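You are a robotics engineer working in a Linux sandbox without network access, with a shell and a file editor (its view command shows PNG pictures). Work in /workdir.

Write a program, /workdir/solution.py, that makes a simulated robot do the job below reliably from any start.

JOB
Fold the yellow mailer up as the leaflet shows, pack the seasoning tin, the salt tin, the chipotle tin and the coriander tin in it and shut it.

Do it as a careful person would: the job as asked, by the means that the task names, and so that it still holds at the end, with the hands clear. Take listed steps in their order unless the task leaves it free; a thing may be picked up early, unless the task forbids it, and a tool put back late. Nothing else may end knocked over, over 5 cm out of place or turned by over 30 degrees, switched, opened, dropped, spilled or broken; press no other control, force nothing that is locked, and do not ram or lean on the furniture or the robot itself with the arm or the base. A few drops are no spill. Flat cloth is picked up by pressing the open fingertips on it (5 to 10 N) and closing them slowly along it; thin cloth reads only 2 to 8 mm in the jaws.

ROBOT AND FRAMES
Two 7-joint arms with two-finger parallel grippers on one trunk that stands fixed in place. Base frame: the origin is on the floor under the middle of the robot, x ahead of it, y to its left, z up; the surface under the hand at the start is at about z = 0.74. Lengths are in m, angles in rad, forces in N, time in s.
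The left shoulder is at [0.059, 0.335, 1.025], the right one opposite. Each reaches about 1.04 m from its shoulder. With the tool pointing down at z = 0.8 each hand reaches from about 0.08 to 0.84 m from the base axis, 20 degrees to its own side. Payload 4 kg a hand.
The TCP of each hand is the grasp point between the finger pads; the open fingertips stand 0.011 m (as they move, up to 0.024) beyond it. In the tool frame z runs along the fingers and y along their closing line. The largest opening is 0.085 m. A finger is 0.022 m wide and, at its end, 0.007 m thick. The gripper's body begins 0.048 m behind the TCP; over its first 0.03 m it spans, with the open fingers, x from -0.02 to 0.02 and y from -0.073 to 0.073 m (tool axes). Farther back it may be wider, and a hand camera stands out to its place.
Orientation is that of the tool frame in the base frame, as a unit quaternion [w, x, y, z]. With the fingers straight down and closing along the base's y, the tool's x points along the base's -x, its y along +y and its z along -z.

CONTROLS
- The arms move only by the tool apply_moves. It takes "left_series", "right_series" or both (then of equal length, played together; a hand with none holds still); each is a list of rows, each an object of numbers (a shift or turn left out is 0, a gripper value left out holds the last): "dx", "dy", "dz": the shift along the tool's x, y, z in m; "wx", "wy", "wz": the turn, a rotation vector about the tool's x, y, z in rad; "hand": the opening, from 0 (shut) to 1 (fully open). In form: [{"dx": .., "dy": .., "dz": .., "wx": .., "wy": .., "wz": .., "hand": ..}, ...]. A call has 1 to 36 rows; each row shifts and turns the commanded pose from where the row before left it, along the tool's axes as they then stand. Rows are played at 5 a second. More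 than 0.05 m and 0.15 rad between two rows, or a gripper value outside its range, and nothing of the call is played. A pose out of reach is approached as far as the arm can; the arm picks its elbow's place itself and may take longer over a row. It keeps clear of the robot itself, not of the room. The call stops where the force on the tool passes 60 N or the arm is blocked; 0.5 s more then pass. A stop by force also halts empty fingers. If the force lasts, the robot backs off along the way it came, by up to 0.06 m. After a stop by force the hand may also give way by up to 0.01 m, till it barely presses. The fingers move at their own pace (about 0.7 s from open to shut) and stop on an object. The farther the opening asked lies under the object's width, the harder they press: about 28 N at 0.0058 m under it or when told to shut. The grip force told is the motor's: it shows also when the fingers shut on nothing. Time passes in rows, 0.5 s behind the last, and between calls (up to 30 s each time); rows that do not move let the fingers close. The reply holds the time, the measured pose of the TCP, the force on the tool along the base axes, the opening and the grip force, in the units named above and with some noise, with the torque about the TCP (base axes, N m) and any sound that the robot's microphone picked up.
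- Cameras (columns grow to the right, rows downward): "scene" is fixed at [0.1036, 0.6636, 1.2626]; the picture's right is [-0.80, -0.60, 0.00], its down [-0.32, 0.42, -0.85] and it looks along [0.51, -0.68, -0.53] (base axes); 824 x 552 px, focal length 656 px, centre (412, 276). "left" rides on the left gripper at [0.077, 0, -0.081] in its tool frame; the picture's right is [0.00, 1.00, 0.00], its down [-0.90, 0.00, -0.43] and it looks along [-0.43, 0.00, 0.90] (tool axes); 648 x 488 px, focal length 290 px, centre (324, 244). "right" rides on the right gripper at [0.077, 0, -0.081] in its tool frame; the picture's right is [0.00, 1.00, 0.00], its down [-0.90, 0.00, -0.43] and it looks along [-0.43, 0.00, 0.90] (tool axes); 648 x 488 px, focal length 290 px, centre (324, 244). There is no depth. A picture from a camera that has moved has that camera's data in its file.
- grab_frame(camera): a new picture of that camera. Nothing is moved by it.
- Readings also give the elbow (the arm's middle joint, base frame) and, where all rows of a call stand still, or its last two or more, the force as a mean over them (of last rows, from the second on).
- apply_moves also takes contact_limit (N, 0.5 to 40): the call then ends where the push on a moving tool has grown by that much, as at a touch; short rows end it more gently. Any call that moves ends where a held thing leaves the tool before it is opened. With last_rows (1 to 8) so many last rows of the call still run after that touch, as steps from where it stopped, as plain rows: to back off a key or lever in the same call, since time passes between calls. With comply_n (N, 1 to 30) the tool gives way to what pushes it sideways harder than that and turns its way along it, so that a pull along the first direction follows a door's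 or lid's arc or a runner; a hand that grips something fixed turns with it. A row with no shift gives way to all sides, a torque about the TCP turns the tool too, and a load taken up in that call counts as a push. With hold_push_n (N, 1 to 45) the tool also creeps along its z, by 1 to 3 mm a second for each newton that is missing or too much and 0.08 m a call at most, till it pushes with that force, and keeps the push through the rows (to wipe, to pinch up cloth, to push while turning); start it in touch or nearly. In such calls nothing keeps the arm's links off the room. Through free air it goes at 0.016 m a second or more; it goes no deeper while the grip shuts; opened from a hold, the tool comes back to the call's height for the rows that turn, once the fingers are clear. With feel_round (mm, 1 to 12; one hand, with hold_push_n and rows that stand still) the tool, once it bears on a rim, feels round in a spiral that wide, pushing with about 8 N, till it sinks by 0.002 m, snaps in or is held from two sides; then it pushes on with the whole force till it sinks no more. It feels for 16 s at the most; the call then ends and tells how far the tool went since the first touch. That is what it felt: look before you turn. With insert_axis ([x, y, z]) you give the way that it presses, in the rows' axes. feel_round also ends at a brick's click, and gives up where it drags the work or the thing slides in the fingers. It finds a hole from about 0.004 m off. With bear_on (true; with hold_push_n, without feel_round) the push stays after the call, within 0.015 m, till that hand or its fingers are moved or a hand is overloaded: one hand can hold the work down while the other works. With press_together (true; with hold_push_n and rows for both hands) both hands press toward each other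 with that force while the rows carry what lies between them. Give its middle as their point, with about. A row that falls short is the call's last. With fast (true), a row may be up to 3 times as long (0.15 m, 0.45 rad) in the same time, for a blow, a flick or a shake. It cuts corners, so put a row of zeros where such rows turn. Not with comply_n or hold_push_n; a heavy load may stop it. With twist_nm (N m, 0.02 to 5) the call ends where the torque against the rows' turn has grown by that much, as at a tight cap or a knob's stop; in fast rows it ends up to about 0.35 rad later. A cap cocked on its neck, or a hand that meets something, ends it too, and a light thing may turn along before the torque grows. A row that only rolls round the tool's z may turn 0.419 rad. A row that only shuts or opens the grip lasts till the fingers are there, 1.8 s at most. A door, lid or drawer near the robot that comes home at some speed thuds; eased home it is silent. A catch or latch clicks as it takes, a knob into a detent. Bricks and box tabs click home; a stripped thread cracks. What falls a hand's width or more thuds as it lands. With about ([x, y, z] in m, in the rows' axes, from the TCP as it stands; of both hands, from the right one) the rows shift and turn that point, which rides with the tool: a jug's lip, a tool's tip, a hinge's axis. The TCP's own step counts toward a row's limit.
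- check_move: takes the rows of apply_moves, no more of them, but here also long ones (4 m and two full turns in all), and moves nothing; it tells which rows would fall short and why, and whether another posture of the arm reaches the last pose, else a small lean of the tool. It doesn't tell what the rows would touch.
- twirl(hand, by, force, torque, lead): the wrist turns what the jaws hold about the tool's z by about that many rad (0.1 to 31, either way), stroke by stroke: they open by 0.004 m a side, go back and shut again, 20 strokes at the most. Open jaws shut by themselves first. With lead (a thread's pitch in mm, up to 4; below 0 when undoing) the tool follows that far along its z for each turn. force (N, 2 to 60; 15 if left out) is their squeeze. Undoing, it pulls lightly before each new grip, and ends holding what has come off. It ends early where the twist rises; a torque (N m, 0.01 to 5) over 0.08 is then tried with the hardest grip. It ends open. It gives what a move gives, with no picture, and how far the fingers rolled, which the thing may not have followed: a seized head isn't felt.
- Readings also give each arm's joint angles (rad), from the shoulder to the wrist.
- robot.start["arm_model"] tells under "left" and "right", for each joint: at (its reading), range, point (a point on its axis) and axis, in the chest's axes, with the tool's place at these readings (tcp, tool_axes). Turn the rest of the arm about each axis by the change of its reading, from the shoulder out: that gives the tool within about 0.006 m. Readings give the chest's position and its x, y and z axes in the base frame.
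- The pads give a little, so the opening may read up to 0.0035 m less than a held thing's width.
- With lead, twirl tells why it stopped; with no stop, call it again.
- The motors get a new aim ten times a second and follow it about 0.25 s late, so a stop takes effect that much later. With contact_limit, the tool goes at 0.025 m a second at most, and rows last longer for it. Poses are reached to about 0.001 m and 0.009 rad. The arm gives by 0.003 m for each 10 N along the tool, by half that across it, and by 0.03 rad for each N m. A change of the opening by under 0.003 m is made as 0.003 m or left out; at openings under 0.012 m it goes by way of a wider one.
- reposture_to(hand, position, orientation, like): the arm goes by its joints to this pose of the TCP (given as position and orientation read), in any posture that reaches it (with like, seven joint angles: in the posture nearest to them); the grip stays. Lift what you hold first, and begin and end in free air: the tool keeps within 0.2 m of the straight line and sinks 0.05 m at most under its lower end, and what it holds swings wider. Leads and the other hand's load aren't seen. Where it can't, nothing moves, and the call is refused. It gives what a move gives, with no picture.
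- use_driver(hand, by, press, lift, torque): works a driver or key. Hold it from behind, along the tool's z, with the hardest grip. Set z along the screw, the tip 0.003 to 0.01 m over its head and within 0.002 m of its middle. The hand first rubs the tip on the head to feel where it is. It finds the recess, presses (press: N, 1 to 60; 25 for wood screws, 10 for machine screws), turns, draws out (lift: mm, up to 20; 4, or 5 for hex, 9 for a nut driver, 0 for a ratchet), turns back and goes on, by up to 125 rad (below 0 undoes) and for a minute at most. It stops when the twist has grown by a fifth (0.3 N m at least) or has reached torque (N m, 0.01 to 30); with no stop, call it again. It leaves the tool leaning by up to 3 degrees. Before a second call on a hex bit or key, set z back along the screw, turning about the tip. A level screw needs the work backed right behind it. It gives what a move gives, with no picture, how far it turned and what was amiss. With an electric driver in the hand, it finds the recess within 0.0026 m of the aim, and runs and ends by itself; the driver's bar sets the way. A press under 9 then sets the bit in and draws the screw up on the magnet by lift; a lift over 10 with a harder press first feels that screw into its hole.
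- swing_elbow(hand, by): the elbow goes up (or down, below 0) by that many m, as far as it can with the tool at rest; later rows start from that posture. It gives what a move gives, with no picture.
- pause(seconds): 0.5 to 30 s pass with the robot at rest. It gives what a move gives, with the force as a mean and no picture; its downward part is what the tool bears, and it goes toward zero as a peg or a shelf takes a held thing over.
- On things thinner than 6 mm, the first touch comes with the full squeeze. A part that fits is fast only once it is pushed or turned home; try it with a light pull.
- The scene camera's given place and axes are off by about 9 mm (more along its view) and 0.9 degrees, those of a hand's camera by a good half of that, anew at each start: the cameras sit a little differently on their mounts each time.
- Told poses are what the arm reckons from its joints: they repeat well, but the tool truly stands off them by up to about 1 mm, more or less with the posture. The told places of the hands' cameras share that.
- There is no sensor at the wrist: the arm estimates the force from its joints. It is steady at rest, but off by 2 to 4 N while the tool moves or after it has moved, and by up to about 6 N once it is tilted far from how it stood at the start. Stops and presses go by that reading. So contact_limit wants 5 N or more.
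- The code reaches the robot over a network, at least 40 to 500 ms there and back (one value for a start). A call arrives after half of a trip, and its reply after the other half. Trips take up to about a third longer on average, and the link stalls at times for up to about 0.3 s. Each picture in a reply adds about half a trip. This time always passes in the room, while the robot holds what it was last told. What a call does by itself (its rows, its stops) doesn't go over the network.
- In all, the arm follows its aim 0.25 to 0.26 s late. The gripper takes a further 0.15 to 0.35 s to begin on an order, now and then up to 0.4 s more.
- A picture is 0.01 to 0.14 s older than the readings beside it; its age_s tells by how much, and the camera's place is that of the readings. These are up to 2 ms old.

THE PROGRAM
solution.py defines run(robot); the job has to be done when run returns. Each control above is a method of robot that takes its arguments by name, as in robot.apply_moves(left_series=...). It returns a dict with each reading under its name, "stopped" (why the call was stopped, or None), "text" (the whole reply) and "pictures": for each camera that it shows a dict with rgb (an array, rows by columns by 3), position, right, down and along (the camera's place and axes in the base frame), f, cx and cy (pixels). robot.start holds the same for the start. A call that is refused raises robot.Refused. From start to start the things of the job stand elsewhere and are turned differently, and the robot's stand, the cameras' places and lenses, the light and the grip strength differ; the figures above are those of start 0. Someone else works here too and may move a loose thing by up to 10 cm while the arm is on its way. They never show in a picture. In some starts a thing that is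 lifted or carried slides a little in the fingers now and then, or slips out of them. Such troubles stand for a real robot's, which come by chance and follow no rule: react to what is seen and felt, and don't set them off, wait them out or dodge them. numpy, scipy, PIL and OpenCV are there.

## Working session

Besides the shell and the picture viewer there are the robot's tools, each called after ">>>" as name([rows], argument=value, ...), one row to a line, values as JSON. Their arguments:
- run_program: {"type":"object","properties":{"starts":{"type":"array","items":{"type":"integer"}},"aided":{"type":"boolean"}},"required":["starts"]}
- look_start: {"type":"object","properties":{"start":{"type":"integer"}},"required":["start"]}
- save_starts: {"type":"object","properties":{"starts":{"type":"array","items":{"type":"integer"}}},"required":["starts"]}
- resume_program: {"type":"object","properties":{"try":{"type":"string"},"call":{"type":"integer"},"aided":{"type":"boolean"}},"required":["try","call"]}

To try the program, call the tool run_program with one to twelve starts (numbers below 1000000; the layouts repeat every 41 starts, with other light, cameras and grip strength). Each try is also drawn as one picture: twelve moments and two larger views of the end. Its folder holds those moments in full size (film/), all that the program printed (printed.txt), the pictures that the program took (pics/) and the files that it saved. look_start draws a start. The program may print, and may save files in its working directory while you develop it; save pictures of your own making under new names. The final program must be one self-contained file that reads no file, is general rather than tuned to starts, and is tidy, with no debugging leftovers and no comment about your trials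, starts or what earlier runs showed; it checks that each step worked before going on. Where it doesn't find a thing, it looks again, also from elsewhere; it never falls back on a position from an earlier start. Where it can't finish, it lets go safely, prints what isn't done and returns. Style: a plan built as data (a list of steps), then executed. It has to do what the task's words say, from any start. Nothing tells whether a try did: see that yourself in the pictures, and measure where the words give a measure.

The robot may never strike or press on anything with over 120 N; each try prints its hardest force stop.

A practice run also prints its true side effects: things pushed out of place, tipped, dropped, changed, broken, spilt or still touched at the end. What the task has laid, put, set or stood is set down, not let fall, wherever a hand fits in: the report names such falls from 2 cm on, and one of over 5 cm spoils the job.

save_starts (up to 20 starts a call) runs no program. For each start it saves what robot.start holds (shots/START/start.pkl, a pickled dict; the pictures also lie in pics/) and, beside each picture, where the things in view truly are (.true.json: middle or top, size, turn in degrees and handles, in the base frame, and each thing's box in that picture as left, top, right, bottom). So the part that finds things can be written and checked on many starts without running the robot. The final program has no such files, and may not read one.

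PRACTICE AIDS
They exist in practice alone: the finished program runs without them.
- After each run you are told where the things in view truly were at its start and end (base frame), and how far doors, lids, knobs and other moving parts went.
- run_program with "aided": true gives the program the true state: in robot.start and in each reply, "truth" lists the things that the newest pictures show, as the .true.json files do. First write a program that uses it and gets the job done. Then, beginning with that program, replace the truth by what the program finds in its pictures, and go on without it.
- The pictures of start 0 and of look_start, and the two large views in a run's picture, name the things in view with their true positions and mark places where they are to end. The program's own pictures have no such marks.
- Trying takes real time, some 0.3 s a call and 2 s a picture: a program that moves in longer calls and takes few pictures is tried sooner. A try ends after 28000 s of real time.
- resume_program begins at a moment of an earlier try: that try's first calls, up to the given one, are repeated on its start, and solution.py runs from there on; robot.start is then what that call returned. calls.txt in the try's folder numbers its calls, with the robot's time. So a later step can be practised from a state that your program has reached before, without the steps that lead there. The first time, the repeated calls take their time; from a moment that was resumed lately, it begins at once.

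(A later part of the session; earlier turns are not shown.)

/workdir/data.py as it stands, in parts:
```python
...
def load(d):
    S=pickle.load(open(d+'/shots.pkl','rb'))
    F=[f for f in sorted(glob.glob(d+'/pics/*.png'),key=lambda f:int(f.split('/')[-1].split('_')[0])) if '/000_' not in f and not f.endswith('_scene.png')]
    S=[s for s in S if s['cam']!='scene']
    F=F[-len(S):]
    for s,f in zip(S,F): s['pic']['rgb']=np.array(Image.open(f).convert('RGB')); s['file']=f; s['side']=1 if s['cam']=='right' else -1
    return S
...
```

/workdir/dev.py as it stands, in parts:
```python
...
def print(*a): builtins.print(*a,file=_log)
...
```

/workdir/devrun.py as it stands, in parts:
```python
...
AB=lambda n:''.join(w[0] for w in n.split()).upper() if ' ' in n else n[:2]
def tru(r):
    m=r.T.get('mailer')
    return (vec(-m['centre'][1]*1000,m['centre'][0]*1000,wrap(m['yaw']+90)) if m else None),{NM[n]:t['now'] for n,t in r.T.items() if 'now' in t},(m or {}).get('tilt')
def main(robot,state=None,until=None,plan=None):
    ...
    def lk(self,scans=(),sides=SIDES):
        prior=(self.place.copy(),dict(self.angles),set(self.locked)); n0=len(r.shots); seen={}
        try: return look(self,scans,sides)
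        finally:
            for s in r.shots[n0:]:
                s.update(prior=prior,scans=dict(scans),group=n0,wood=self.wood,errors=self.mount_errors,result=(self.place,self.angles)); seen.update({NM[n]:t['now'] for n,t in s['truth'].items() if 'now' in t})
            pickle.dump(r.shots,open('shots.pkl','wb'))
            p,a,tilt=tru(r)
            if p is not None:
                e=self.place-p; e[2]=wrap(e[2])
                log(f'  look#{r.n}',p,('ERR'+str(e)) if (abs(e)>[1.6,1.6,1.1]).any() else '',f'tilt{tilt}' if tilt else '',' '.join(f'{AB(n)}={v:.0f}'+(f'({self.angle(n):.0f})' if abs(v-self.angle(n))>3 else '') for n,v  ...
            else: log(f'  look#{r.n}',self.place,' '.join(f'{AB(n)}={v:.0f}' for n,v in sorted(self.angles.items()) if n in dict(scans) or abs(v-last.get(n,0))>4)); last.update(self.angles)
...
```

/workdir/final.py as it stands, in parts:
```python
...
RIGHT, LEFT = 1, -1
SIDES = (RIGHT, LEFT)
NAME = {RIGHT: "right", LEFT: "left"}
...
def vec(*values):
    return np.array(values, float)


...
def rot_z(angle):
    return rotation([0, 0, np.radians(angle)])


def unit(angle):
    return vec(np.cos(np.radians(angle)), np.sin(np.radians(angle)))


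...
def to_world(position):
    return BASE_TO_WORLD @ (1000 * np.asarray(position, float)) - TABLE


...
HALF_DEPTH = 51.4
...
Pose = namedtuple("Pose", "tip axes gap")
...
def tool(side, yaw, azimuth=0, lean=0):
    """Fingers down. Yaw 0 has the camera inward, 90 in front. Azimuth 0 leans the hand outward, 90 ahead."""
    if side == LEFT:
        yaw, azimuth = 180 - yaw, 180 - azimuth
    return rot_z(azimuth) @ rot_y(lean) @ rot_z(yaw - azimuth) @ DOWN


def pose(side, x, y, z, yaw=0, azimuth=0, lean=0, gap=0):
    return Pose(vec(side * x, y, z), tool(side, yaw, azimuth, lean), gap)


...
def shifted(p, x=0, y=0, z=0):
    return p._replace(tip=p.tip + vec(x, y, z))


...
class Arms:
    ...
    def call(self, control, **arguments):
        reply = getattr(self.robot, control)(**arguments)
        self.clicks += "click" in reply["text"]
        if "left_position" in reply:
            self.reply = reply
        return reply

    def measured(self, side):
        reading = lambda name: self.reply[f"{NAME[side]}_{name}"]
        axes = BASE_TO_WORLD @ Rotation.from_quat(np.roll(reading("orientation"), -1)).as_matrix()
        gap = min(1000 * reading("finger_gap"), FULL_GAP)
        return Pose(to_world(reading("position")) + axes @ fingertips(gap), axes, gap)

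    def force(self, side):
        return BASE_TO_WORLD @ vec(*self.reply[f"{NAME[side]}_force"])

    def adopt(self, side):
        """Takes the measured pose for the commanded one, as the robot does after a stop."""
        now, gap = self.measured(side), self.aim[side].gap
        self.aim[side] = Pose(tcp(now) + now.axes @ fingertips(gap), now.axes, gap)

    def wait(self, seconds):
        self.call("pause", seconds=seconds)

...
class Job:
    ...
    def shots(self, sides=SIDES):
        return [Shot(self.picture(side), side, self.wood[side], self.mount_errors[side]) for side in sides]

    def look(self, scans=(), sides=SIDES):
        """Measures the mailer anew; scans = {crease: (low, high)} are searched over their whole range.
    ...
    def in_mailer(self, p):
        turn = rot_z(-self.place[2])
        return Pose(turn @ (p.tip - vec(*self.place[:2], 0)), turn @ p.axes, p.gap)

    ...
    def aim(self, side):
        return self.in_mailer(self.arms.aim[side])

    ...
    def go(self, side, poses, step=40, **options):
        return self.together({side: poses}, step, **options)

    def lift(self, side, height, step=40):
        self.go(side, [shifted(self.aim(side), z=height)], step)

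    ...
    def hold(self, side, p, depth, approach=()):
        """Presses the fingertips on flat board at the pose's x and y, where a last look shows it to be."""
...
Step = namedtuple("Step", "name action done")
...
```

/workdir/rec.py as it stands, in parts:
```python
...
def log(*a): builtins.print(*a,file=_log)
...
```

```bash
cd /workdir && cat solution.py rec.py; ls runs/053_start0; cat runs/053_start0/log.txt; sed -n 44,75p runs/053_start0/calls.txt | cut -c1-220
```

```text
import sys; sys.path.insert(0,'/workdir')
from devrun import main
def run(robot): main(robot)
"""dev: records every picture with the truth, logs calls"""
import pickle, builtins, numpy as np
_log=open('log.txt','w',buffering=1)
def log(*a): builtins.print(*a,file=_log)
NM={'front wall':'front','back wall':'back','tuck flap':'flap','lid':'lid'}
for a in ('left','right'):
    for c,d in (('front ear','front ear'),('back ear','back ear'),('outer wall','outer'),('wall top','top'),('inner wall','inner'),('lid wing','wing')): NM[f'{a} {c}']=f'{a} {d}'
class Rec:
    def __init__(s,r): s.r=r; s.start=r.start; s.Refused=r.Refused; s.n=0; s.T={}; s.label=''; s.shots=[]; s.take(r.start)
    def take(s,x):
        s.fresh={t['name'].replace('yellow mailer ','').replace('yellow ',''):t for t in x.get('truth',[]) or []}
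        s.T.update(s.fresh)
    def __getattr__(s,n):
        f=getattr(s.r,n)
        def g(**kw):
            try: x=f(**kw)
            except s.Refused as e: log('   REFUSED',n,str(e)[:200]); raise
            s.n+=1
            for l in x['text'].split('\n'):
                if any(k in l for k in('heard','stopped in','out of reach','leant')): log(f'   *** #{s.n}',l[:170])
            if n=='grab_frame':
                s.take(x); p=dict(x['pictures'][kw['camera']]); p.pop('rgb')
                s.shots.append(dict(n=s.n,cam=kw['camera'],pic=p,truth=s.fresh,label=s.label,reply={k:v for k,v in x.items() if k not in('pictures','truth')}))
                pickle.dump(s.shots,open('shots.pkl','wb'))
            return x
        return g
calls.txt
film
film.png
log.txt
pics
printed.txt
shots.pkl
solution.py
state_18.pkl
state_48.pkl
#18 t=27 25s find the blank and the tins ok Fr=2 Fl=4 (np.float64(325.0), np.float64(825.0))
  look#21 [-23. 487.  21.]   
  look#24 [-23. 487.  21.]   
  look#30 [  8. 467.  21.]   
  look#33 [  8. 467.  21.]   
  look#39 [  2. 463.   6.]   
  look#42 [  2. 463.   6.]   
  look#48 [ -0. 461.   2.]   
#48 t=76 71s lay the blank square, clear of the tins ok Fr=19 Fl=21 
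  look#50 [ -0. 461.   2.]   
  look#54 [ -0. 461.   2.]   
  look#66 [ -5. 460.   2.]   ba=-0
raise the back wall: the front of the blank did not come up
  look#75 [ -0. 461.   3.]   
  look#77 [ -0. 461.   3.]   
  look#81 [ -0. 461.   3.]   
  look#93 [ -5. 460.   3.]   ba=-0
raise the back wall: the front of the blank did not come up
  look#102 [ -2. 461.   4.]   
  look#104 [ -2. 461.   4.]   
  look#108 [ -2. 461.   4.]   
  look#120 [ -6. 460.   4.]   ba=-0
raise the back wall: the front of the blank did not come up
  look#129 [ -1. 461.   4.]   
#129 t=262 244s raise the back wall FAILED Fr=34 Fl=29 
44 71.6 s apply_moves
45 73.8 s apply_moves
46 76.3 s apply_moves
47 76.8 s grab_frame
48 77.4 s grab_frame
49 81.3 s apply_moves
50 81.8 s grab_frame
51 84.0 s apply_moves
52 85.6 s apply_moves
53 88.9 s apply_moves
54 89.3 s grab_frame
55 91.6 s apply_moves
56 92.7 s apply_moves
57 94.5 s apply_moves
58 95.6 s apply_moves
59 101.5 s apply_moves
60 105.5 s pause
61 108.0 s apply_moves
62 112.6 s apply_moves
63 117.2 s apply_moves
64 118.7 s apply_moves
65 122.0 s apply_moves
66 122.5 s grab_frame
67 126.8 s apply_moves
68 129.0 s apply_moves
69 130.1 s apply_moves
70 132.0 s reposture_to
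71 134.2 s apply_moves
72 136.6 s reposture_to
73 138.7 s apply_moves
74 139.1 s grab_frame
75 139.8 s grab_frame
```

```bash
cd /workdir && cat runs/053_start4/log.txt; cat dev.py | head -80
```

```text
#18 t=21 23s find the blank and the tins ok Fr=2 Fl=2 (np.float64(180.0), np.float64(600.0))
   *** #29 stopped in row 6 (right hand): the force on the tool changed by as much as was asked; the commanded pose now lies on the row's line, as far along as the tool got
  tin#38 salt [-256.   527.   -87.5] true [-253.  527.  -87.] 0.749 0
   *** #44 stopped in row 6 (left hand): the force on the tool changed by as much as was asked; the commanded pose now lies on the row's line, as far along as the tool got
   *** #59 stopped in row 6 (right hand): the force on the tool changed by as much as was asked; the commanded pose now lies on the row's line, as far along as the tool got
  look#66 [-76. 323. -11.]   
  look#69 [-76. 323. -11.]   
  look#75 [-15. 314. -11.]   
  look#78 [-15. 314. -11.]   
  look#84 [ -5. 314.  -4.]   
  look#87 [ -5. 314.  -4.]   
  look#93 [ -2. 318.  -2.]   
#93 t=126 120s lay the blank square, clear of the tins ok Fr=29 Fl=25 
  look#95 [ -2. 318.  -2.]   
  look#99 [ -2. 318.  -2.]   
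  look#111 [ -7. 317.  -2.]   ba=0
raise the back wall: the front of the blank did not come up
  look#120 [ -3. 317.  -1.]   
  look#122 [ -3. 317.  -1.]   
  look#126 [ -2. 317.  -1.]   
  look#138 [-10. 315.  -2.]   ba=16
  look#148 [-10. 315.  -2.]   
#148 t=250 264s raise the back wall ok Fr=41 Fl=34 rq4=2.43 rq7=3.04 
  look#151 [-10. 315.  -2.]   ba=46
   *** #159 stopped in row 4 (right hand): the held thing left the tool; the commanded pose is now the measured one
  look#164 [-10. 315.  -2.]   LBE=-12(0) RBE=-12(0)
#164 t=297 315s set the back wall upright ok Fr=44 Fl=19 rq4=2.45 
  look#167 [-10. 315.  -2.]   LBE=-12(0) RBE=-12(0)
  look#173 [ -0. 435.   0.]   LBE=-12(0) RBE=-12(0)
#174 t=310 333s slide the mailer to the middle ok Fr=26 Fl=23 rq4=2.43 lq4=2.43 
  look#176 [ -0. 435.   0.]   ba=80 LBE=-12(0)
  look#182 [ -0. 436.   0.]   LBE=-12(0)
  look#190 [  1. 438.   1.]   fr=23 LBE=-12(0)
   *** #191 the right forearm leant on something, up to 13 N
   *** #192 the right forearm leant on something, up to 12 N
  look#198 [ -0. 436.   1.]   LFE=-17(-38) RBE=-12(-34) RFE=-17
#198 t=372 404s set the front wall upright ok Fr=26 Fl=53 rq3+=0.72 rq7=3.05 
  look#200 [ -0. 436.   1.] ERR[-1.8  0.1  0.3]  fr=89
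  look#217 [ -0. 436.   1.]   RBE=82 RFE=82
#217 t=424 472s fold the right ears in ok Fr=4 rq7=3.05 Fl=39 rq5=2.66 rq3+=0.32 
  look#219 [ -0. 436.   1.]   
  look#236 [ -0. 436.   1.]   LBE=78 LFE=80
#236 t=476 539s fold the left ears in ok Fr=42 Fl=3 lq5=2.67 rq5=2.66 rq3+=0.35 
  look#238 [ -0. 436.   1.]   
  look#254 [  1. 436.   1.]   
#254 t=513 582s right the front and back walls ok Fr=5 rq5=2.76 rq3+=0.62 Fl=38 lq5=2.68 
  look#256 [  1. 436.   1.]   ba=86 fr=89 LBE=78(84)
  look#260 [  1. 437.   1.]   LBE=78(84)
  look#268 [  1. 437.   1.]   LBE=78(84) RI=9(19) RT=-0(-11)
roll the right side wall: the side wall did not come up
  look#277 [ -1. 437.   1.]   RI=9(19) RT=-0(-12)
  look#279 [ -1. 437.   1.] ERR[-1.7 -0.   0.3]  LBE=78(83)
  look#283 [ -1. 437.   1.]   LBE=78(83) RI=9(12)
  look#291 [ -1. 437.   1.]   LBE=78(83) RI=12(21) RT=-0(-9)
   *** #304 stopped in row 3 (right hand): the held thing left the tool; the commanded pose is now the measured one
   *** #313 heard: click
  look#320 [ -1. 439.   2.]   RBE=89 RFE=89 RI=96(76) RO=90 RT=83
  look#322 [ -1. 439.   2.] ERR[-1.8  0.4 -0.3]  LFE=80(83) RI=96(76)
  look#347 [ -2. 439.   2.]   RI=94(103) RO=90
#347 t=683 770s roll the right side wall ok Fr=31 rq5=3.02 rq3+=0.79 Fl=38 lq5=2.81 lq3+=0.37 
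  look#349 [ -2. 439.   2.]   RI=94(97)
  look#354 [ -1. 439.   2.] ERR[-0.3  1.7 -0.4]  
  look#362 [ -1. 440.   2.]   LI=-0(6) LT=0(-7)
roll the left side wall: the side wall did not come up
  look#371 [114. 447. -11.] ERR[-115.4   -7.4   12.3] tilt18 LI=-2(6)
import numpy as np, json
from scipy.spatial.transform import Rotation as Ro
def R_of(q): return Ro.from_quat([q[1],q[2],q[3],q[0]]).as_matrix()
def rot(v): return Ro.from_rotvec(v).as_matrix()
Rx=lambda d:rot([np.radians(d),0,0])
Ry=lambda d:rot([0,np.radians(d),0])
Rz=lambda d:rot([0,0,np.radians(d)])
D=np.diag([-1.,1,-1])
V=lambda *a:np.array(a,float)
def tipz(gap):
    y=0.037-(0.0854-gap)/2
    return 0.011+np.sqrt(0.0575**2-y*y)-0.044
class Ear:
    def __init__(s,r): s.r=r
    def __getattr__(s,n):
        f=getattr(s.r,n)
        if not callable(f): return f
        def g(**kw):
            x=f(**kw)
            for l in x['text'].split('\n'):
                if 'heard' in l: print('  ***',n,x.get('time'),l)
            return x
        return g
class A:
    def __init__(s,robot):
        s.r=Ear(robot); s.last=robot.start
        if 'left_position' not in s.last: s.last=robot.pause(seconds=0.5)
        s.cmd={h:s.pose(h) for h in ('left','right')}
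        s.hand={h:round(s.last[h+'_finger_gap']/0.085,2) for h in ('left','right')}
        s.T={}
    def pose(s,h): return np.array(s.last[h+'_position']),R_of(s.last[h+'_orientation'])
    def sync(s,h): s.cmd[h]=s.pose(h)
    def play(s,paths,step=0.04,ang=0.13,quiet=False,**kw):
        """paths: hand -> list of (tcp, R, hand or None), equal lengths"""
        hs=list(paths); n=len(paths[hs[0]]); rows={h:[] for h in hs}
        cur={h:s.cmd[h] for h in hs}
        for k in range(n):
            m=1
            for h in hs:
                p,R,g=paths[h][k]; p0,R0=cur[h]
                m=max(m,np.ceil(np.linalg.norm(p-p0)/step-1e-6),np.ceil(np.linalg.norm(Ro.from_matrix(R0.T@R).as_rotvec())/ang-1e-6))
            m=int(m)
            for h in hs:
                p,R,g=paths[h][k]; p0,R0=cur[h]; w=Ro.from_matrix(R0.T@R).as_rotvec()/m; Rc=R0
                for i in range(m):
                    d=Rc.T@(p-p0)/m
                    row=dict(dx=d[0],dy=d[1],dz=d[2],wx=w[0],wy=w[1],wz=w[2])
                    if g is not None: row['hand']=s.hand[h]+(g-s.hand[h])*(i+1)/m if kw.get('ramp') else g
                    rows[h].append({a:float(b) for a,b in row.items()}); Rc=Rc@rot(w)
                if g is not None: s.hand[h]=g
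                cur[h]=(p,R)
        kw.pop('ramp',None)
        N=len(rows[hs[0]])
        for i in range(0,N,36):
            s.last=s.r.apply_moves(**{h+'_series':rows[h][i:i+36] for h in hs},**kw)
            if s.last['stopped'] or 'out of reach' in s.last['text']:
                for h in hs: s.sync(h)
                break
        else:
            s.cmd.update(cur)
        if 'hold_push_n' in kw:
            for h in hs: s.sync(h)
        if not quiet: s.show(hs)
        if 'out of reach' in s.last['text']: print([l for l in s.last['text'].split('\n') if 'reach' in l]); raise SystemExit
        return s.last['stopped']
    def show(s,hs=('left','right')):
        L=s.last; extra=[l for l in L['text'].split('\n') if not l.startswith(('left_','right_','chest','time')) and 'joints allow' not in l and 'stops so far' not in l]
        print(f"t={L['time']:.1f}",' | '.join(f"{h[0]} p={np.round(s.pose(h)[0]*1000,1)} err={np.round((s.pose(h)[0]-s.cmd[h][0])*1000,1)} F={L[h+'_force']} gap={L[h+'_finger_gap']}" for h in hs),extra or '')
    def go(s,h,p,R,g=None,**kw): return s.play({h:[(p,R,g)]},**kw)
    def tip(s,h,p,R,g=None):
        gg=s.hand[h] if g is None else g
        return (p-R[:,2]*tipz(gg*0.085),R,g)
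    def grip(s,h,g): return s.play({h:[(*s.cmd[h],g)]})
    def look(s,cam='scene',keys=None):
        r=s.r.grab_frame(camera=cam)
        T={t['name'].replace('yellow mailer ','').replace('yellow ',''):t for t in r.get('truth',[])}
        s.T.update(T)
        m=T.get('mailer',{})
        print('   look',cam,m.get('centre'),m.get('yaw'),m.get('tilt'),{n:t['now'] for n,t in T.items() if 'now' in t and abs(t['now'])>0.5})
        return r
```

```bash
cd /workdir && cat > xp.py <<'EOF'
"""dev: experiments on top of final.py"""
import devrun
from devrun import *
def rep(job,msg='',sides=SIDES,cam=None):
    a=job.arms; s=msg
    for k in sides:
        m=job.in_mailer(a.measured(k)); e=m.tip-job.aim(k).tip
        s+=f' |{NAME[k][0]} {m.tip} e{e} F{rot_z(-job.place[2])@a.force(k)}'+(f' g{m.gap:.1f}' if m.gap>1 else '')
    if cam:
        a.call('grab_frame',camera=cam); p,ang,tilt=tru(a.robot)
        s+=f' || {p} t{tilt} '+' '.join(f'{AB(n)}={v:.0f}' for n,v in sorted(ang.items()) if abs(v-SEEN.get(n,0))>1.5); SEEN.update({n:v for n,v in ang.items() if abs(v-SEEN.get(n,0))>1.5})
    log(s)
SEEN={}
def one(robot,state,f,name='x'):
    st={'n':0}
    def act(job): st['n']=1; f(job)
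    return main(robot,state,plan=[Step(name,act,lambda job:st['n'])])
EOF
cat > solution.py <<'EOF'
import sys; sys.path.insert(0,'/workdir')
from xp import *
def f(job):
    job.hold(LEFT, pose(LEFT, -15, 82, 0, 0, 0, 35), 15); rep(job,'hold',cam='scene')
    side=RIGHT; hinge=(25,HALF_DEPTH); outward=(0,-1); radius=161
    for lean,squeeze in ((5,3),(5,5),(0,3),(0,5),(-5,3),(-5,5)):
        axes=tool(RIGHT,0,90,lean)
        def at(angle, distance, height=-2):
            run, rise = distance * unit(angle)
            return Pose(vec(*hinge, height + rise) + (run + 6.5) * vec(*outward, 0), axes, 0)
        job.go(side, [at(0, radius + 7, 40), at(0, radius + 7, 8)], 25)
        job.go(side, [at(0, radius + 7)], 10); rep(job,f'{lean} {squeeze} down',[side])
        job.go(side, [at(0, radius - 4)], 3); rep(job,'in',[side])
        felt = job.in_mailer(job.arms.measured(side)).tip - at(0, radius).tip
        pressed = radius + felt[:2] @ outward - squeeze
        job.go(side,[at(0,pressed)],3)
        job.go(side,[at(2,pressed)],7); rep(job,'2',[side])
        job.go(side,[at(5,pressed)],7); rep(job,'5',[side],'scene')
        job.go(side,[at(5,radius+15)],7)
def run(robot): one(robot,'/workdir/runs/053_start0/state_48.pkl',f)
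EOF
```

```text
(no output)
```

>>> resume_program(try="runs/053_start0", call=48, aided=true)

```text
start 0: the program ran to its end; ended at 152 s after 53 calls; force stops 0; side effects: gift back is still touched; picture: runs/054_start0/film.png
truly, at the start (base frame, m): yellow mailer middle [0.487, 0.023, 0.741], turned -69.0 degrees; seasoning tin middle [0.431, 0.333, 0.749], turned -157.0 degrees; yellow mailer inside top [0.491, 0.025, 0.743], turned -69.0 degrees; salt tin middle [0.565, 0.308, 0.749], turned 136.0 degrees; chipotle tin middle [0.502, -0.334, 0.749], turned -171.0 degrees; coriander tin middle [0.654, -0.383, 0.749], turned -150.0 degrees; yellow mailer right inner wall middle [0.552, -0.146, 0.741], turned to -0.0 degrees (shut 90.0, open 0.0); yellow mailer right wall top middle [0.54, -0.117, 0.741], turned to -0.0 degrees (shut 90.0, open 0.0); yellow mailer right front ear middle [0.451, -0.105, 0.741], turned to -0.0 degrees (shut 90.0, open 0.0); yellow mailer right outer wall middle [0.529, -0.086, 0.741], turned to -0.0 degrees (shut 90.0, open 0.0); yellow mailer right back ear middle [0.599, -0.049, 0.741], turned to 0.0 degrees (shut 90.0, open 0.0); yellow mailer left back ear middle [0.523, 0.152, 0.741], turned to 0.0 degrees (shut 90.0, open 0.0); yellow mailer left wall top middle [0.434, 0.163, 0.741], turned to -0.0 degrees (shut 90.0, open 0.0); yellow mailer left outer wall middle [0.445, 0.133, 0.741], turned to -0.0 degrees (shut 90.0, open 0.0); yellow mailer left inner wall middle [0.423, 0.193, 0.741], turned to -0.0 degrees (shut 90.0, open 0.0); yellow mailer left lid wing middle [0.601, 0.172, 0.741], turned to 0.0 degrees (shut 90.0, open 0.0)
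truly, at the end (base frame, m): yellow mailer middle [0.464, -0.003, 0.742], turned -87.0 degrees; seasoning tin middle [0.431, 0.333, 0.749], turned -157.0 degrees; yellow mailer inside top [0.468, -0.002, 0.743], turned -87.0 degrees; salt tin middle [0.565, 0.308, 0.749], turned 136.0 degrees; chipotle tin middle [0.502, -0.334, 0.749], turned -171.0 degrees; coriander tin middle [0.654, -0.383, 0.749], turned -150.0 degrees; yellow mailer back wall middle [0.544, 0.002, 0.741], turned to -0.0 degrees (shut 90.0, open 0.0); yellow mailer front wall middle [0.384, -0.007, 0.742], turned to 1.2 degrees (shut 90.0, open 0.0); yellow mailer lid middle [0.623, 0.006, 0.741], turned to 0.0 degrees (shut 90.0, open 0.0); yellow mailer right front ear middle [0.391, -0.114, 0.742], turned to 0.0 degrees (shut 90.0, open 0.0); yellow mailer left back ear middle [0.537, 0.109, 0.742], turned to 0.0 degrees (shut 90.0, open 0.0); yellow mailer right back ear middle [0.549, -0.106, 0.742], turned to 0.1 degrees (shut 90.0, open 0.0); yellow mailer left lid wing middle [0.618, 0.104, 0.742], turned to 0.1 degrees (shut 90.0, open 0.0); yellow mailer right lid wing middle [0.629, -0.092, 0.742], turned to 0.1 degrees (shut 90.0, open 0.0); yellow mailer left front ear middle [0.379, 0.1, 0.742], turned to 0.0 degrees (shut 90.0, open 0.0); yellow mailer left outer wall middle [0.458, 0.115, 0.742], turned to 0.6 degrees (shut 90.0, open 0.0)
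truly, parts that move: yellow mailer right inner wall turns from 90 (shut) to 0 (open) degrees: -0 at the start, -0 to -0 on the way, 0 at the end; yellow mailer right wall top turns from 90 (shut) to 0 (open) degrees: -0 at the start, -0 to -0 on the way, 0 at the end; yellow mailer right front ear turns from 90 (shut) to 0 (open) degrees: -0 at the start, -0 to -0 on the way, 0 at the end; yellow mailer right outer wall turns from 90 (shut) to 0 (open) degrees: -0 at the start, -0 to -0 on the way, 0 at the end; yellow mailer right back ear turns from 90 (shut) to 0 (open) degrees: 0 at the start, 0 to 0.1 on the way, 0.1 at the end; yellow mailer left back ear turns from 90 (shut) to 0 (open) degrees: 0 at the start, 0 to 0 on the way, 0 at the end; yellow mailer left wall top turns from 90 (shut) to 0 (open) degrees: -0 at the start, -0 to -0 on the way, 0 at the end; yellow mailer left outer wall turns from 90 (shut) to 0 (open) degrees: -0 at the start, -0 to 0.7 on the way, 0.6 at the end
```

```bash
cd /workdir && ./L
```

```text
/workdir/runs/054_start0
  look#50 [ -0. 461.   2.]   
hold |r [152.6  26.2 169.2] e[-0.2 -0.5  0.3] F[ 0.5  0.2 -0.9] |l [14.5 82.7  8.1] e[-0.5  0.7 14. ] F[-5.  -4.7 26.3] || [ -0. 462.   2.] t0 
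5 3 down |r [  24.4 -123.6   -0. ] e[-0.6 -0.5  2. ] F[-0.3 -1.3  5.6]
in |r [  24.5 -115.    -0.1] e[-0.5 -2.9  1.9] F[ 1.  -5.1  5.1]
2 |r [  25.  -114.3    2.5] e[ 0.  -2.3 -1. ] F[ 0.2 -3.  -1.4]
5 |r [  25.2 -113.7   10.7] e[ 0.2 -2.3 -1. ] F[ 0.7 -3.7 -1. ] || [  1. 462.   2.] t3 ba=3
5 5 down |r [  24.6 -122.9   -0.1] e[-0.4  0.2  1.9] F[-1.4  0.5  5.4]
in |r [  24.1 -114.5   -0.1] e[-0.9 -2.4  1.9] F[-1.  -4.8  7.7]
2 |r [  24.5 -113.8    2.3] e[-0.5 -4.4 -1.1] F[-1.2 -4.5 -0.1]
5 |r [  25.  -113.1    9.4] e[ 0.  -4.2 -2.1] F[-0.9 -4.5  0.3] || [  2. 463.   3.] t4 
0 3 down |r [  25.1 -123.6   -0.3] e[ 0.1 -0.5  1.7] F[ 2.  -0.4  6.1]
in |r [  24.1 -114.1   -0.4] e[-0.9 -2.   1.6] F[ 0.1 -3.3  5.3]
2 |r [  24.3 -113.     2.1] e[-0.7 -2.  -1.4] F[-0.6 -2.9 -0.8]
5 |r [  24.6 -112.7   10.5] e[-0.4 -2.2 -1.1] F[-0.8 -2.5 -1.2] || [  2. 463.   3.] t4 
0 5 down |r [  24.8 -122.6   -0.2] e[-0.2  0.5  1.8] F[0.1 0.4 4.5]
in |r [  23.8 -113.2   -0.3] e[-1.2 -1.1  1.7] F[-0.5 -3.5  4.1]
2 |r [  25.1 -112.1    1.9] e[ 0.1 -4.  -1.5] F[-1.1 -5.5 -0.8]
5 |r [  25.2 -111.7    9.3] e[ 0.2 -4.  -2.1] F[-0.1 -6.  -1. ] || [  2. 464.   3.] t3 
-5 3 down |r [  25.7 -122.9   -0. ] e[0.7 0.2 2. ] F[0.9 1.2 5.1]
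in |r [  24.6 -113.5   -0. ] e[-0.4 -1.4  2. ] F[-0.9 -2.6  4.5]
2 |r [  24.4 -111.8    3.2] e[-0.6 -1.4 -0.2] F[-1.5 -1.9 -1.1]
5 |r [  24.5 -111.2   10.8] e[-0.5 -1.3 -0.8] F[-2.2 -2.5 -1.9] || [  3. 464.   3.] t4 
-5 5 down |r [  25.4 -123.9    0.1] e[ 0.4 -0.8  2.1] F[ 2.3 -1.1  5.6]
in |r [  24.2 -114.3   -0.1] e[-0.8 -2.2  1.9] F[-0.2 -3.   5.2]
2 |r [  24.4 -111.6    2.4] e[-0.6 -2.5 -1. ] F[-1.2 -3.  -0.5]
5 |r [  24.7 -111.1   10.8] e[-0.3 -2.4 -0.7] F[-1.1 -2.9 -0.9] || [  3. 464.   3.] t4 
#101 t=152 76s x ok Fr=12 Fl=28 
```

```bash
cd /workdir && cat > solution.py <<'EOF'
import sys; sys.path.insert(0,'/workdir')
from xp import *
def f(job):
    job.hold(LEFT, pose(LEFT, -15, 82, 0, 0, 0, 35), 15); rep(job,'hold',cam='scene')
    side=RIGHT; hinge=(25,HALF_DEPTH); outward=(0,-1); radius=161
    for lean,squeeze in ((5,3),):
        axes=tool(RIGHT,0,90,lean)
        def at(angle, distance, height=-2):
            run, rise = distance * unit(angle)
            return Pose(vec(*hinge, height + rise) + (run + 6.5) * vec(*outward, 0), axes, 0)
        job.go(side, [at(0, radius + 7, 40), at(0, radius + 7, 8)], 25)
        job.go(side, [at(0, radius + 7)], 10); rep(job,f'{lean} {squeeze} down',[side])
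        job.go(side, [at(0, radius - 4)], 3); rep(job,'in',[side])
        felt = job.in_mailer(job.arms.measured(side)).tip - at(0, radius).tip
        pressed = radius + felt[:2] @ outward - squeeze
        job.go(side,[at(0,pressed)],3)
        for angle in 50 * np.linspace(0, 1, 11)[1:] ** 1.4:
            job.go(side,[at(angle,pressed)],7); rep(job,f'{angle:.0f}',[side],'scene')
def run(robot): one(robot,'/workdir/runs/053_start0/state_48.pkl',f)
EOF
```

```text
(no output)
```

>>> resume_program(try="runs/053_start0", call=48, aided=true)

```text
start 0: the program ran to its end; ended at 115 s after 29 calls; force stops 0; side effects: gift front is still touched; gift back is still touched; picture: runs/055_start0/film.png
truly, at the start (base frame, m): yellow mailer middle [0.487, 0.023, 0.741], turned -69.0 degrees; seasoning tin middle [0.431, 0.333, 0.749], turned -157.0 degrees; yellow mailer inside top [0.491, 0.025, 0.743], turned -69.0 degrees; salt tin middle [0.565, 0.308, 0.749], turned 136.0 degrees; chipotle tin middle [0.502, -0.334, 0.749], turned -171.0 degrees; coriander tin middle [0.654, -0.383, 0.749], turned -150.0 degrees; yellow mailer right inner wall middle [0.552, -0.146, 0.741], turned to -0.0 degrees (shut 90.0, open 0.0); yellow mailer right wall top middle [0.54, -0.117, 0.741], turned to -0.0 degrees (shut 90.0, open 0.0); yellow mailer right front ear middle [0.451, -0.105, 0.741], turned to -0.0 degrees (shut 90.0, open 0.0); yellow mailer right outer wall middle [0.529, -0.086, 0.741], turned to -0.0 degrees (shut 90.0, open 0.0); yellow mailer right back ear middle [0.599, -0.049, 0.741], turned to 0.0 degrees (shut 90.0, open 0.0); yellow mailer left back ear middle [0.523, 0.152, 0.741], turned to 0.0 degrees (shut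 90.0, open 0.0); yellow mailer left wall top middle [0.434, 0.163, 0.741], turned to -0.0 degrees (shut 90.0, open 0.0); yellow mailer left outer wall middle [0.445, 0.133, 0.741], turned to -0.0 degrees (shut 90.0, open 0.0); yellow mailer left inner wall middle [0.423, 0.193, 0.741], turned to -0.0 degrees (shut 90.0, open 0.0); yellow mailer left lid wing middle [0.601, 0.172, 0.741], turned to 0.0 degrees (shut 90.0, open 0.0)
truly, at the end (base frame, m): yellow mailer middle [0.478, 0.0, 0.778], turned -88.0 degrees; seasoning tin middle [0.431, 0.333, 0.749], turned -157.0 degrees; yellow mailer inside top [0.482, 0.0, 0.777], turned -88.0 degrees; salt tin middle [0.565, 0.308, 0.749], turned 136.0 degrees; chipotle tin middle [0.502, -0.334, 0.749], turned -171.0 degrees; coriander tin middle [0.654, -0.383, 0.749], turned -150.0 degrees; yellow mailer back wall middle [0.544, 0.002, 0.742], turned to 45.0 degrees (shut 90.0, open 0.0); yellow mailer front wall middle [0.424, -0.002, 0.838], turned to 6.4 degrees (shut 90.0, open 0.0); yellow mailer lid middle [0.622, 0.006, 0.741], turned to 0.4 degrees (shut 90.0, open 0.0); yellow mailer right front ear middle [0.429, -0.11, 0.837], turned to 0.0 degrees (shut 90.0, open 0.0); yellow mailer right back ear middle [0.546, -0.105, 0.742], turned to 0.1 degrees (shut 90.0, open 0.0); yellow mailer left back ear middle [0.538, 0.11, 0.742], turned to 0.0 degrees (shut 90.0, open 0.0); yellow mailer right lid wing middle [0.627, -0.092, 0.742], turned to 0.1 degrees (shut 90.0, open 0.0); yellow mailer left lid wing middle [0.619, 0.104, 0.742], turned to 0.1 degrees (shut 90.0, open 0.0); yellow mailer right outer wall middle [0.484, -0.118, 0.779], turned to 1.9 degrees (shut 90.0, open 0.0); yellow mailer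 left outer wall middle [0.474, 0.117, 0.779], turned to 1.9 degrees (shut 90.0, open 0.0)
truly, parts that move: yellow mailer right inner wall turns from 90 (shut) to 0 (open) degrees: -0 at the start, -0 to -0 on the way, 0 at the end; yellow mailer right wall top turns from 90 (shut) to 0 (open) degrees: -0 at the start, -0 to -0 on the way, 0 at the end; yellow mailer right front ear turns from 90 (shut) to 0 (open) degrees: -0 at the start, -0 to -0 on the way, 0 at the end; yellow mailer right outer wall turns from 90 (shut) to 0 (open) degrees: -0 at the start, -0 to 1.9 on the way, 1.9 at the end; yellow mailer right back ear turns from 90 (shut) to 0 (open) degrees: 0 at the start, 0 to 0.1 on the way, 0.1 at the end; yellow mailer left back ear turns from 90 (shut) to 0 (open) degrees: 0 at the start, 0 to 0 on the way, 0 at the end; yellow mailer left wall top turns from 90 (shut) to 0 (open) degrees: -0 at the start, -0 to -0 on the way, 0 at the end; yellow mailer left outer wall turns from 90 (shut) to 0 (open) degrees: -0 at the start, -0 to 1.9 on the way, 1.9 at the end
```

```bash
cd /workdir && ./L
```

```text
/workdir/runs/055_start0
  look#50 [ -0. 461.   2.]   
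hold |r [152.6  26.6 169.3] e[-0.1 -0.5  0.3] F[ 0.3  0.2 -0.9] |l [14.8 83.3  8.2] e[-0.2  1.3 14.1] F[-2.3 -2.5 26.2] || [ -0. 462.   2.] t0 
5 3 down |r [  24.  -123.     0.1] e[-1.   0.1  2.1] F[-0.6 -1.3  5.6]
in |r [  23.6 -114.7    0.1] e[-1.4 -2.6  2.1] F[-0.7 -4.9  4.4]
2 |r [  23.9 -114.6    2.5] e[-1.1 -3.  -1. ] F[-1.3 -3.  -1.9] || [ -0. 462.   2.] t1 
5 |r [  24.1 -113.6   11.1] e[-0.9 -2.6 -1.3] F[-0.3 -4.4 -1.3] || [  1. 462.   2.] t4 ba=4
9 |r [  24.1 -112.5   22.1] e[-0.9 -2.9 -1.1] F[-0.4 -4.5 -0.9] || [  1. 462.   2.] t7 ba=7 fr=3
14 |r [  24.3 -110.2   34.4] e[-0.7 -3.  -1.1] F[-0.6 -3.9 -0.5] || [  1. 463.   2.] t11 ba=11 RO=2
19 |r [  24.4 -106.4   47.3] e[-0.6 -3.1 -1.6] F[-0.9 -4.2 -0.9] || [  1. 464.   2.] t15 ba=15 fr=6
24 |r [  24.3 -101.1   61.5] e[-0.7 -3.5 -1.3] F[-0.1 -4.7 -0.4] || [  1. 465.   2.] t20 ba=20
30 |r [ 24.3 -93.8  76.4] e[-0.7 -3.6 -0.7] F[ 0.5 -6.  -1. ] || [  1. 468.   2.] t26 ba=26
37 |r [ 24.4 -85.1  90.9] e[-0.6 -4.3 -0.4] F[-0.5 -4.8  0.9] || [ -0. 470.   2.] t32 ba=32 LO=2
43 |r [ 24.4 -73.3 105.6] e[-0.6 -3.9  0.5] F[ 0.8 -5.6  2.9] || [ -0. 474.   2.] t38 ba=38
50 |r [ 24.4 -59.8 119. ] e[-0.6 -4.   1. ] F[ 1.4 -6.   2.9] || [ -0. 478.   2.] t45 ba=45
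#77 t=114 40s x ok Fr=7 Fl=27 
```

```bash
cd /workdir && cat > solution.py <<'EOF'
import sys; sys.path.insert(0,'/workdir')
from xp import *
def f(job):
    side=RIGHT; hinge=(25,HALF_DEPTH); outward=(0,-1); radius=161
    res={}
    for rnd in range(4):
      for lean,squeeze,slow in ((5,3,0),(5,3,1),(5,5,0),(5,5,1),(0,5,0),(0,5,1),(-5,5,0),(-5,5,1)):
        if slow==0:
            if job.aim(LEFT).tip[2]<20: job.lift(LEFT,60); job.lift(RIGHT,60); job.look(sides=[RIGHT])
            p=pose(LEFT,-15,82,9,0,0,35); job.go(LEFT,[shifted(p,z=30),shifted(p,z=6)],30); job.go(LEFT,[shifted(p,z=-15)],8)
        axes=tool(RIGHT,0,90,lean)
        def at(angle, distance, height=-2):
            run, rise = distance * unit(angle)
            return Pose(vec(*hinge, height + rise) + (run + 6.5) * vec(*outward, 0), axes, 0)
        job.go(side, [at(0, radius + 7, 40), at(0, radius + 7, 8)], 25)
        job.go(side, [at(0, radius + 7)], 10)
        job.go(side, [at(0, radius - 4)], 3)
        felt = job.in_mailer(job.arms.measured(side)).tip - at(0, radius).tip
        pressed = radius + felt[:2] @ outward - squeeze
        job.go(side,[at(0,pressed)],3)
        if slow: job.go(side,[at(3,pressed)],1.5)
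        job.go(side,[at(a,pressed) for a in (2,5.3,9.3)[slow:]],7)
        F=job.arms.force(side); job.arms.call('grab_frame',camera='scene'); t=job.arms.robot.T['mailer']['tilt']
        res.setdefault((lean,squeeze,slow),[]).append(f'{t}({felt[:2]@outward:.1f},{F[1]:.0f})')
        job.go(side,[at(9,radius+15)],7)
    for k,v in res.items(): log(k,*v)
def run(robot): one(robot,'/workdir/runs/053_start0/state_48.pkl',f)
EOF
```

```text
(no output)
```

>>> resume_program(try="runs/053_start0", call=48, aided=true)

```text
start 0: the program ran to its end; ended at 527 s after 317 calls; force stops 0; side effects: gift back is still touched; picture: runs/056_start0/film.png
truly, at the start (base frame, m): yellow mailer middle [0.487, 0.023, 0.741], turned -69.0 degrees; seasoning tin middle [0.431, 0.333, 0.749], turned -157.0 degrees; yellow mailer inside top [0.491, 0.025, 0.743], turned -69.0 degrees; salt tin middle [0.565, 0.308, 0.749], turned 136.0 degrees; chipotle tin middle [0.502, -0.334, 0.749], turned -171.0 degrees; coriander tin middle [0.654, -0.383, 0.749], turned -150.0 degrees; yellow mailer right inner wall middle [0.552, -0.146, 0.741], turned to -0.0 degrees (shut 90.0, open 0.0); yellow mailer right wall top middle [0.54, -0.117, 0.741], turned to -0.0 degrees (shut 90.0, open 0.0); yellow mailer right front ear middle [0.451, -0.105, 0.741], turned to -0.0 degrees (shut 90.0, open 0.0); yellow mailer right outer wall middle [0.529, -0.086, 0.741], turned to -0.0 degrees (shut 90.0, open 0.0); yellow mailer right back ear middle [0.599, -0.049, 0.741], turned to 0.0 degrees (shut 90.0, open 0.0); yellow mailer left back ear middle [0.523, 0.152, 0.741], turned to 0.0 degrees (shut 90.0, open 0.0); yellow mailer left wall top middle [0.434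, 0.163, 0.741], turned to -0.0 degrees (shut 90.0, open 0.0); yellow mailer left outer wall middle [0.445, 0.133, 0.741], turned to -0.0 degrees (shut 90.0, open 0.0); yellow mailer left inner wall middle [0.423, 0.193, 0.741], turned to -0.0 degrees (shut 90.0, open 0.0); yellow mailer left lid wing middle [0.601, 0.172, 0.741], turned to 0.0 degrees (shut 90.0, open 0.0)
truly, at the end (base frame, m): yellow mailer middle [0.478, -0.01, 0.742], turned -84.0 degrees; seasoning tin middle [0.431, 0.333, 0.749], turned -157.0 degrees; yellow mailer inside top [0.482, -0.01, 0.743], turned -84.0 degrees; salt tin middle [0.565, 0.308, 0.749], turned 136.0 degrees; chipotle tin middle [0.502, -0.334, 0.749], turned -171.0 degrees; coriander tin middle [0.654, -0.383, 0.749], turned -150.0 degrees; yellow mailer back wall middle [0.558, -0.002, 0.741], turned to 0.1 degrees (shut 90.0, open 0.0); yellow mailer front wall middle [0.398, -0.018, 0.742], turned to 0.9 degrees (shut 90.0, open 0.0); yellow mailer lid middle [0.636, 0.006, 0.742], turned to 0.0 degrees (shut 90.0, open 0.0); yellow mailer left back ear middle [0.546, 0.105, 0.742], turned to 0.1 degrees (shut 90.0, open 0.0); yellow mailer right back ear middle [0.567, -0.109, 0.742], turned to 0.1 degrees (shut 90.0, open 0.0); yellow mailer right front ear middle [0.409, -0.125, 0.742], turned to -0.1 degrees (shut 90.0, open 0.0); yellow mailer left lid wing middle [0.627, 0.103, 0.742], turned to 0.1 degrees (shut 90.0, open 0.0); yellow mailer right lid wing middle [0.646, -0.092, 0.742], turned to 0.1 degrees (shut 90.0, open 0.0); yellow mailer left outer wall middle [0.466, 0.107, 0.742], turned to 0.5 degrees (shut 90.0, open 0.0); yellow mailer right outer wall middle [0.489, -0.127, 0.742], turned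 to 0.5 degrees (shut 90.0, open 0.0)
truly, parts that move: yellow mailer right inner wall turns from 90 (shut) to 0 (open) degrees: -0 at the start, -0 to -0 on the way, 0 at the end; yellow mailer right wall top turns from 90 (shut) to 0 (open) degrees: -0 at the start, -0 to -0 on the way, 0 at the end; yellow mailer right front ear turns from 90 (shut) to 0 (open) degrees: -0 at the start, -0.1 to -0 on the way, -0.1 at the end; yellow mailer right outer wall turns from 90 (shut) to 0 (open) degrees: -0 at the start, -0 to 1.3 on the way, 0.5 at the end; yellow mailer right back ear turns from 90 (shut) to 0 (open) degrees: 0 at the start, 0 to 0.1 on the way, 0.1 at the end; yellow mailer left back ear turns from 90 (shut) to 0 (open) degrees: 0 at the start, 0 to 0.1 on the way, 0.1 at the end; yellow mailer left wall top turns from 90 (shut) to 0 (open) degrees: -0 at the start, -0 to -0 on the way, 0 at the end; yellow mailer left outer wall turns from 90 (shut) to 0 (open) degrees: -0 at the start, -0 to 1.3 on the way, 0.5 at the end
```

```bash
cd /workdir && ./L | grep -v look
```

```text
/workdir/runs/056_start0
(5, 3, 0) 7(-1.6,-3) 7(-1.2,-3) 7(-1.4,-2) 0(-0.9,0)
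(5, 3, 1) 7(-2.1,-3) 7(-0.6,-2) 0(-1.2,1) 0(-0.5,1)
(5, 5, 0) 7(-1.0,-3) 7(-0.1,-3) 7(-1.1,-2) 0(-0.1,1)
(5, 5, 1) 7(-1.7,-3) 7(0.6,-3) 7(-1.0,-3) 0(-0.4,-0)
(0, 5, 0) 7(-1.7,-5) 7(-0.9,-2) 0(0.1,0) 0(-0.1,2)
(0, 5, 1) 7(-2.6,-6) 8(-0.9,-2) 8(-1.0,-2) 0(-0.7,-0)
(-5, 5, 0) 7(-1.9,-4) 7(-1.0,-4) 8(-1.1,-2) 0(-0.6,0)
(-5, 5, 1) 7(-2.1,-4) 7(-1.4,-2) 8(-0.7,-2) 0(-0.7,1)
#365 t=526 478s x ok Fr=11 Fl=30 
```

```bash
cd /workdir && ./L | grep look; cat > /tmp/a.py <<'EOF'
import pickle,numpy as np
np.set_printoptions(precision=1,suppress=True,linewidth=200)
S=pickle.load(open('/workdir/runs/056_start0/shots.pkl','rb'))
import sys; sys.path.insert(0,'/workdir')
from final import *
for s in S:
    if s['cam']=='scene':
        m=s['truth'].get('mailer'); r=s['reply']
        print(s['n'],m['centre'],m['yaw'],m['tilt'],[ (to_world(r[k+'_position']),r[k+'_force']) for k in ('left','right')] if 'left_position' in r else list(r))
EOF
python3 /tmp/a.py | cut -c1-230 | awk 'NR%2==1'
```

```text
  look#68 [  1. 462.   2.]   
  look#88 [  1. 464.   3.]   
  look#108 [  2. 465.   3.]   
  look#128 [  3. 467.   4.]   
  look#148 [  4. 468.   4.]   
  look#168 [  5. 470.   4.]   
  look#188 [  6. 471.   4.]   
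  look#208 [  6. 472.   5.]   
  look#228 [  7. 473.   5.]   
  look#248 [  7. 473.   5.]   
  look#268 [  8. 474.   5.]   
  look#288 [  8. 475.   5.]   
  look#308 [  8. 475.   5.]   
  look#328 [  9. 476.   5.]   
  look#348 [  9. 476.   6.]   
56 [0.463, -0.001, 0.748] -88.0 7 ['stopped', 'text', 'taken']
76 [0.464, -0.001, 0.748] -87.0 7 ['stopped', 'text', 'taken']
96 [0.466, -0.002, 0.748] -87.0 7 ['stopped', 'text', 'taken']
116 [0.468, -0.004, 0.748] -87.0 7 ['stopped', 'text', 'taken']
136 [0.469, -0.004, 0.748] -86.0 7 ['stopped', 'text', 'taken']
156 [0.47, -0.005, 0.748] -86.0 7 ['stopped', 'text', 'taken']
176 [0.471, -0.006, 0.748] -86.0 7 ['stopped', 'text', 'taken']
196 [0.472, -0.006, 0.748] -86.0 7 ['stopped', 'text', 'taken']
216 [0.473, -0.007, 0.748] -85.0 7 ['stopped', 'text', 'taken']
236 [0.474, -0.007, 0.748] -85.0 7 ['stopped', 'text', 'taken']
256 [0.474, -0.008, 0.742] -85.0 0 ['stopped', 'text', 'taken']
276 [0.475, -0.008, 0.749] -85.0 8 ['stopped', 'text', 'taken']
296 [0.475, -0.009, 0.742] -85.0 0 ['stopped', 'text', 'taken']
316 [0.476, -0.009, 0.742] -85.0 0 ['stopped', 'text', 'taken']
336 [0.476, -0.009, 0.742] -85.0 0 ['stopped', 'text', 'taken']
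356 [0.477, -0.01, 0.742] -84.0 0 ['stopped', 'text', 'taken']
```

```bash
cd /workdir && cat > /tmp/a.py <<'EOF'
import pickle,numpy as np
np.set_printoptions(precision=2,suppress=True,linewidth=200)
S=pickle.load(open('/workdir/runs/056_start0/shots.pkl','rb'))
import sys; sys.path.insert(0,'/workdir')
from final import *
for s in S:
    if s['cam']=='right':
        p=s['pic']; pl=s['prior'][0]
        print(s['n'],rot_z(-pl[2])@(to_world(p['position'])-vec(*pl[:2],0)),np.degrees(np.arcsin(vec(*p['along'])[2])).round(2),np.degrees(np.arcsin(vec(*p['right'])[2])).round(2))
EOF
python3 /tmp/a.py
```

```text
68 [ -52.12 -118.9   190.3 ] -63.92 -5.18
88 [ -51.81 -119.52  190.  ] -63.97 -5.06
108 [ -51.74 -127.99  189.9 ] -64.56 -0.05
128 [ -51.84 -138.02  189.6 ] -64.18 4.93
148 [ -52.59 -119.88  189.5 ] -63.94 -5.01
168 [ -51.71 -120.54  189.8 ] -64.11 -4.99
188 [ -51.93 -130.09  190.9 ] -64.52 -0.11
208 [ -52.12 -138.89  190.4 ] -64.22 4.91
228 [ -51.73 -120.95  190.8 ] -64.21 -4.95
248 [ -51.97 -121.47  190.4 ] -64.12 -5.01
268 [ -52.06 -130.59  191.  ] -64.6 0.01
288 [ -51.86 -140.33  190.9 ] -64.03 4.85
308 [ -51.65 -122.36  191.9 ] -64.09 -4.86
328 [ -51.9  -122.37  190.9 ] -64.08 -4.89
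348 [ -52.   -132.12  192.1 ] -64.68 -0.2
```

```bash
cd /workdir && cat > solution.py <<'EOF'
import sys; sys.path.insert(0,'/workdir')
from xp import *
def f(job):
    side=RIGHT; hinge=(25,HALF_DEPTH); outward=(0,-1); radius=161
    res={}; drift=[]
    for rnd in range(4):
      for i,(lean,squeeze,h) in enumerate(((5,3,-2),(5,5,-2),(5,5,-1),(5,5,-3),(0,5,-2),(-5,5,-2))):
        if i%2==0:
            if job.aim(LEFT).tip[2]<20: job.lift(LEFT,60); job.lift(RIGHT,60); job.look(sides=[RIGHT]); job.arms.adopt(LEFT)
            p=pose(LEFT,-15,82,9,0,0,35); job.go(LEFT,[shifted(p,z=30),shifted(p,z=6)],30); job.go(LEFT,[shifted(p,z=-19)],8)
        axes=tool(RIGHT,0,90,lean)
        def at(angle, distance, height=h):
            run, rise = distance * unit(angle)
            return Pose(vec(*hinge, height + rise) + (run + 6.5) * vec(*outward, 0), axes, 0)
        job.go(side, [at(0, radius + 7, 40), at(0, radius + 7, 6)], 25)
        e0=job.arms.measured(side).tip-job.arms.aim[side].tip; job.arms.wait(0.5)
        e1=job.arms.measured(side).tip-job.arms.aim[side].tip; job.arms.adopt(side)
        if rnd<2: log(e0,e1)
        job.go(side, [at(0, radius + 7)], 10)
        job.go(side, [at(0, radius - 4)], 3)
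        felt = job.in_mailer(job.arms.measured(side)).tip - at(0, radius).tip
        pressed = radius + felt[:2] @ outward - squeeze
        job.go(side,[at(0,pressed)],3)
        job.go(side,[at(a,pressed) for a in (2,5.3,9.3)],7)
        e=job.arms.measured(side).tip-job.arms.aim[side].tip; job.arms.call('grab_frame',camera='scene'); t=job.arms.robot.T['mailer']['tilt']
        res.setdefault((lean,squeeze,h),[]).append(f'{t}({felt[:2]@outward:.1f},{e[1]:.1f})')
        job.go(side,[at(9,radius+15)],7)
    for k,v in res.items(): log(k,*v)
def run(robot): one(robot,'/workdir/runs/053_start0/state_48.pkl',f)
EOF
```

```text
(no output)
```

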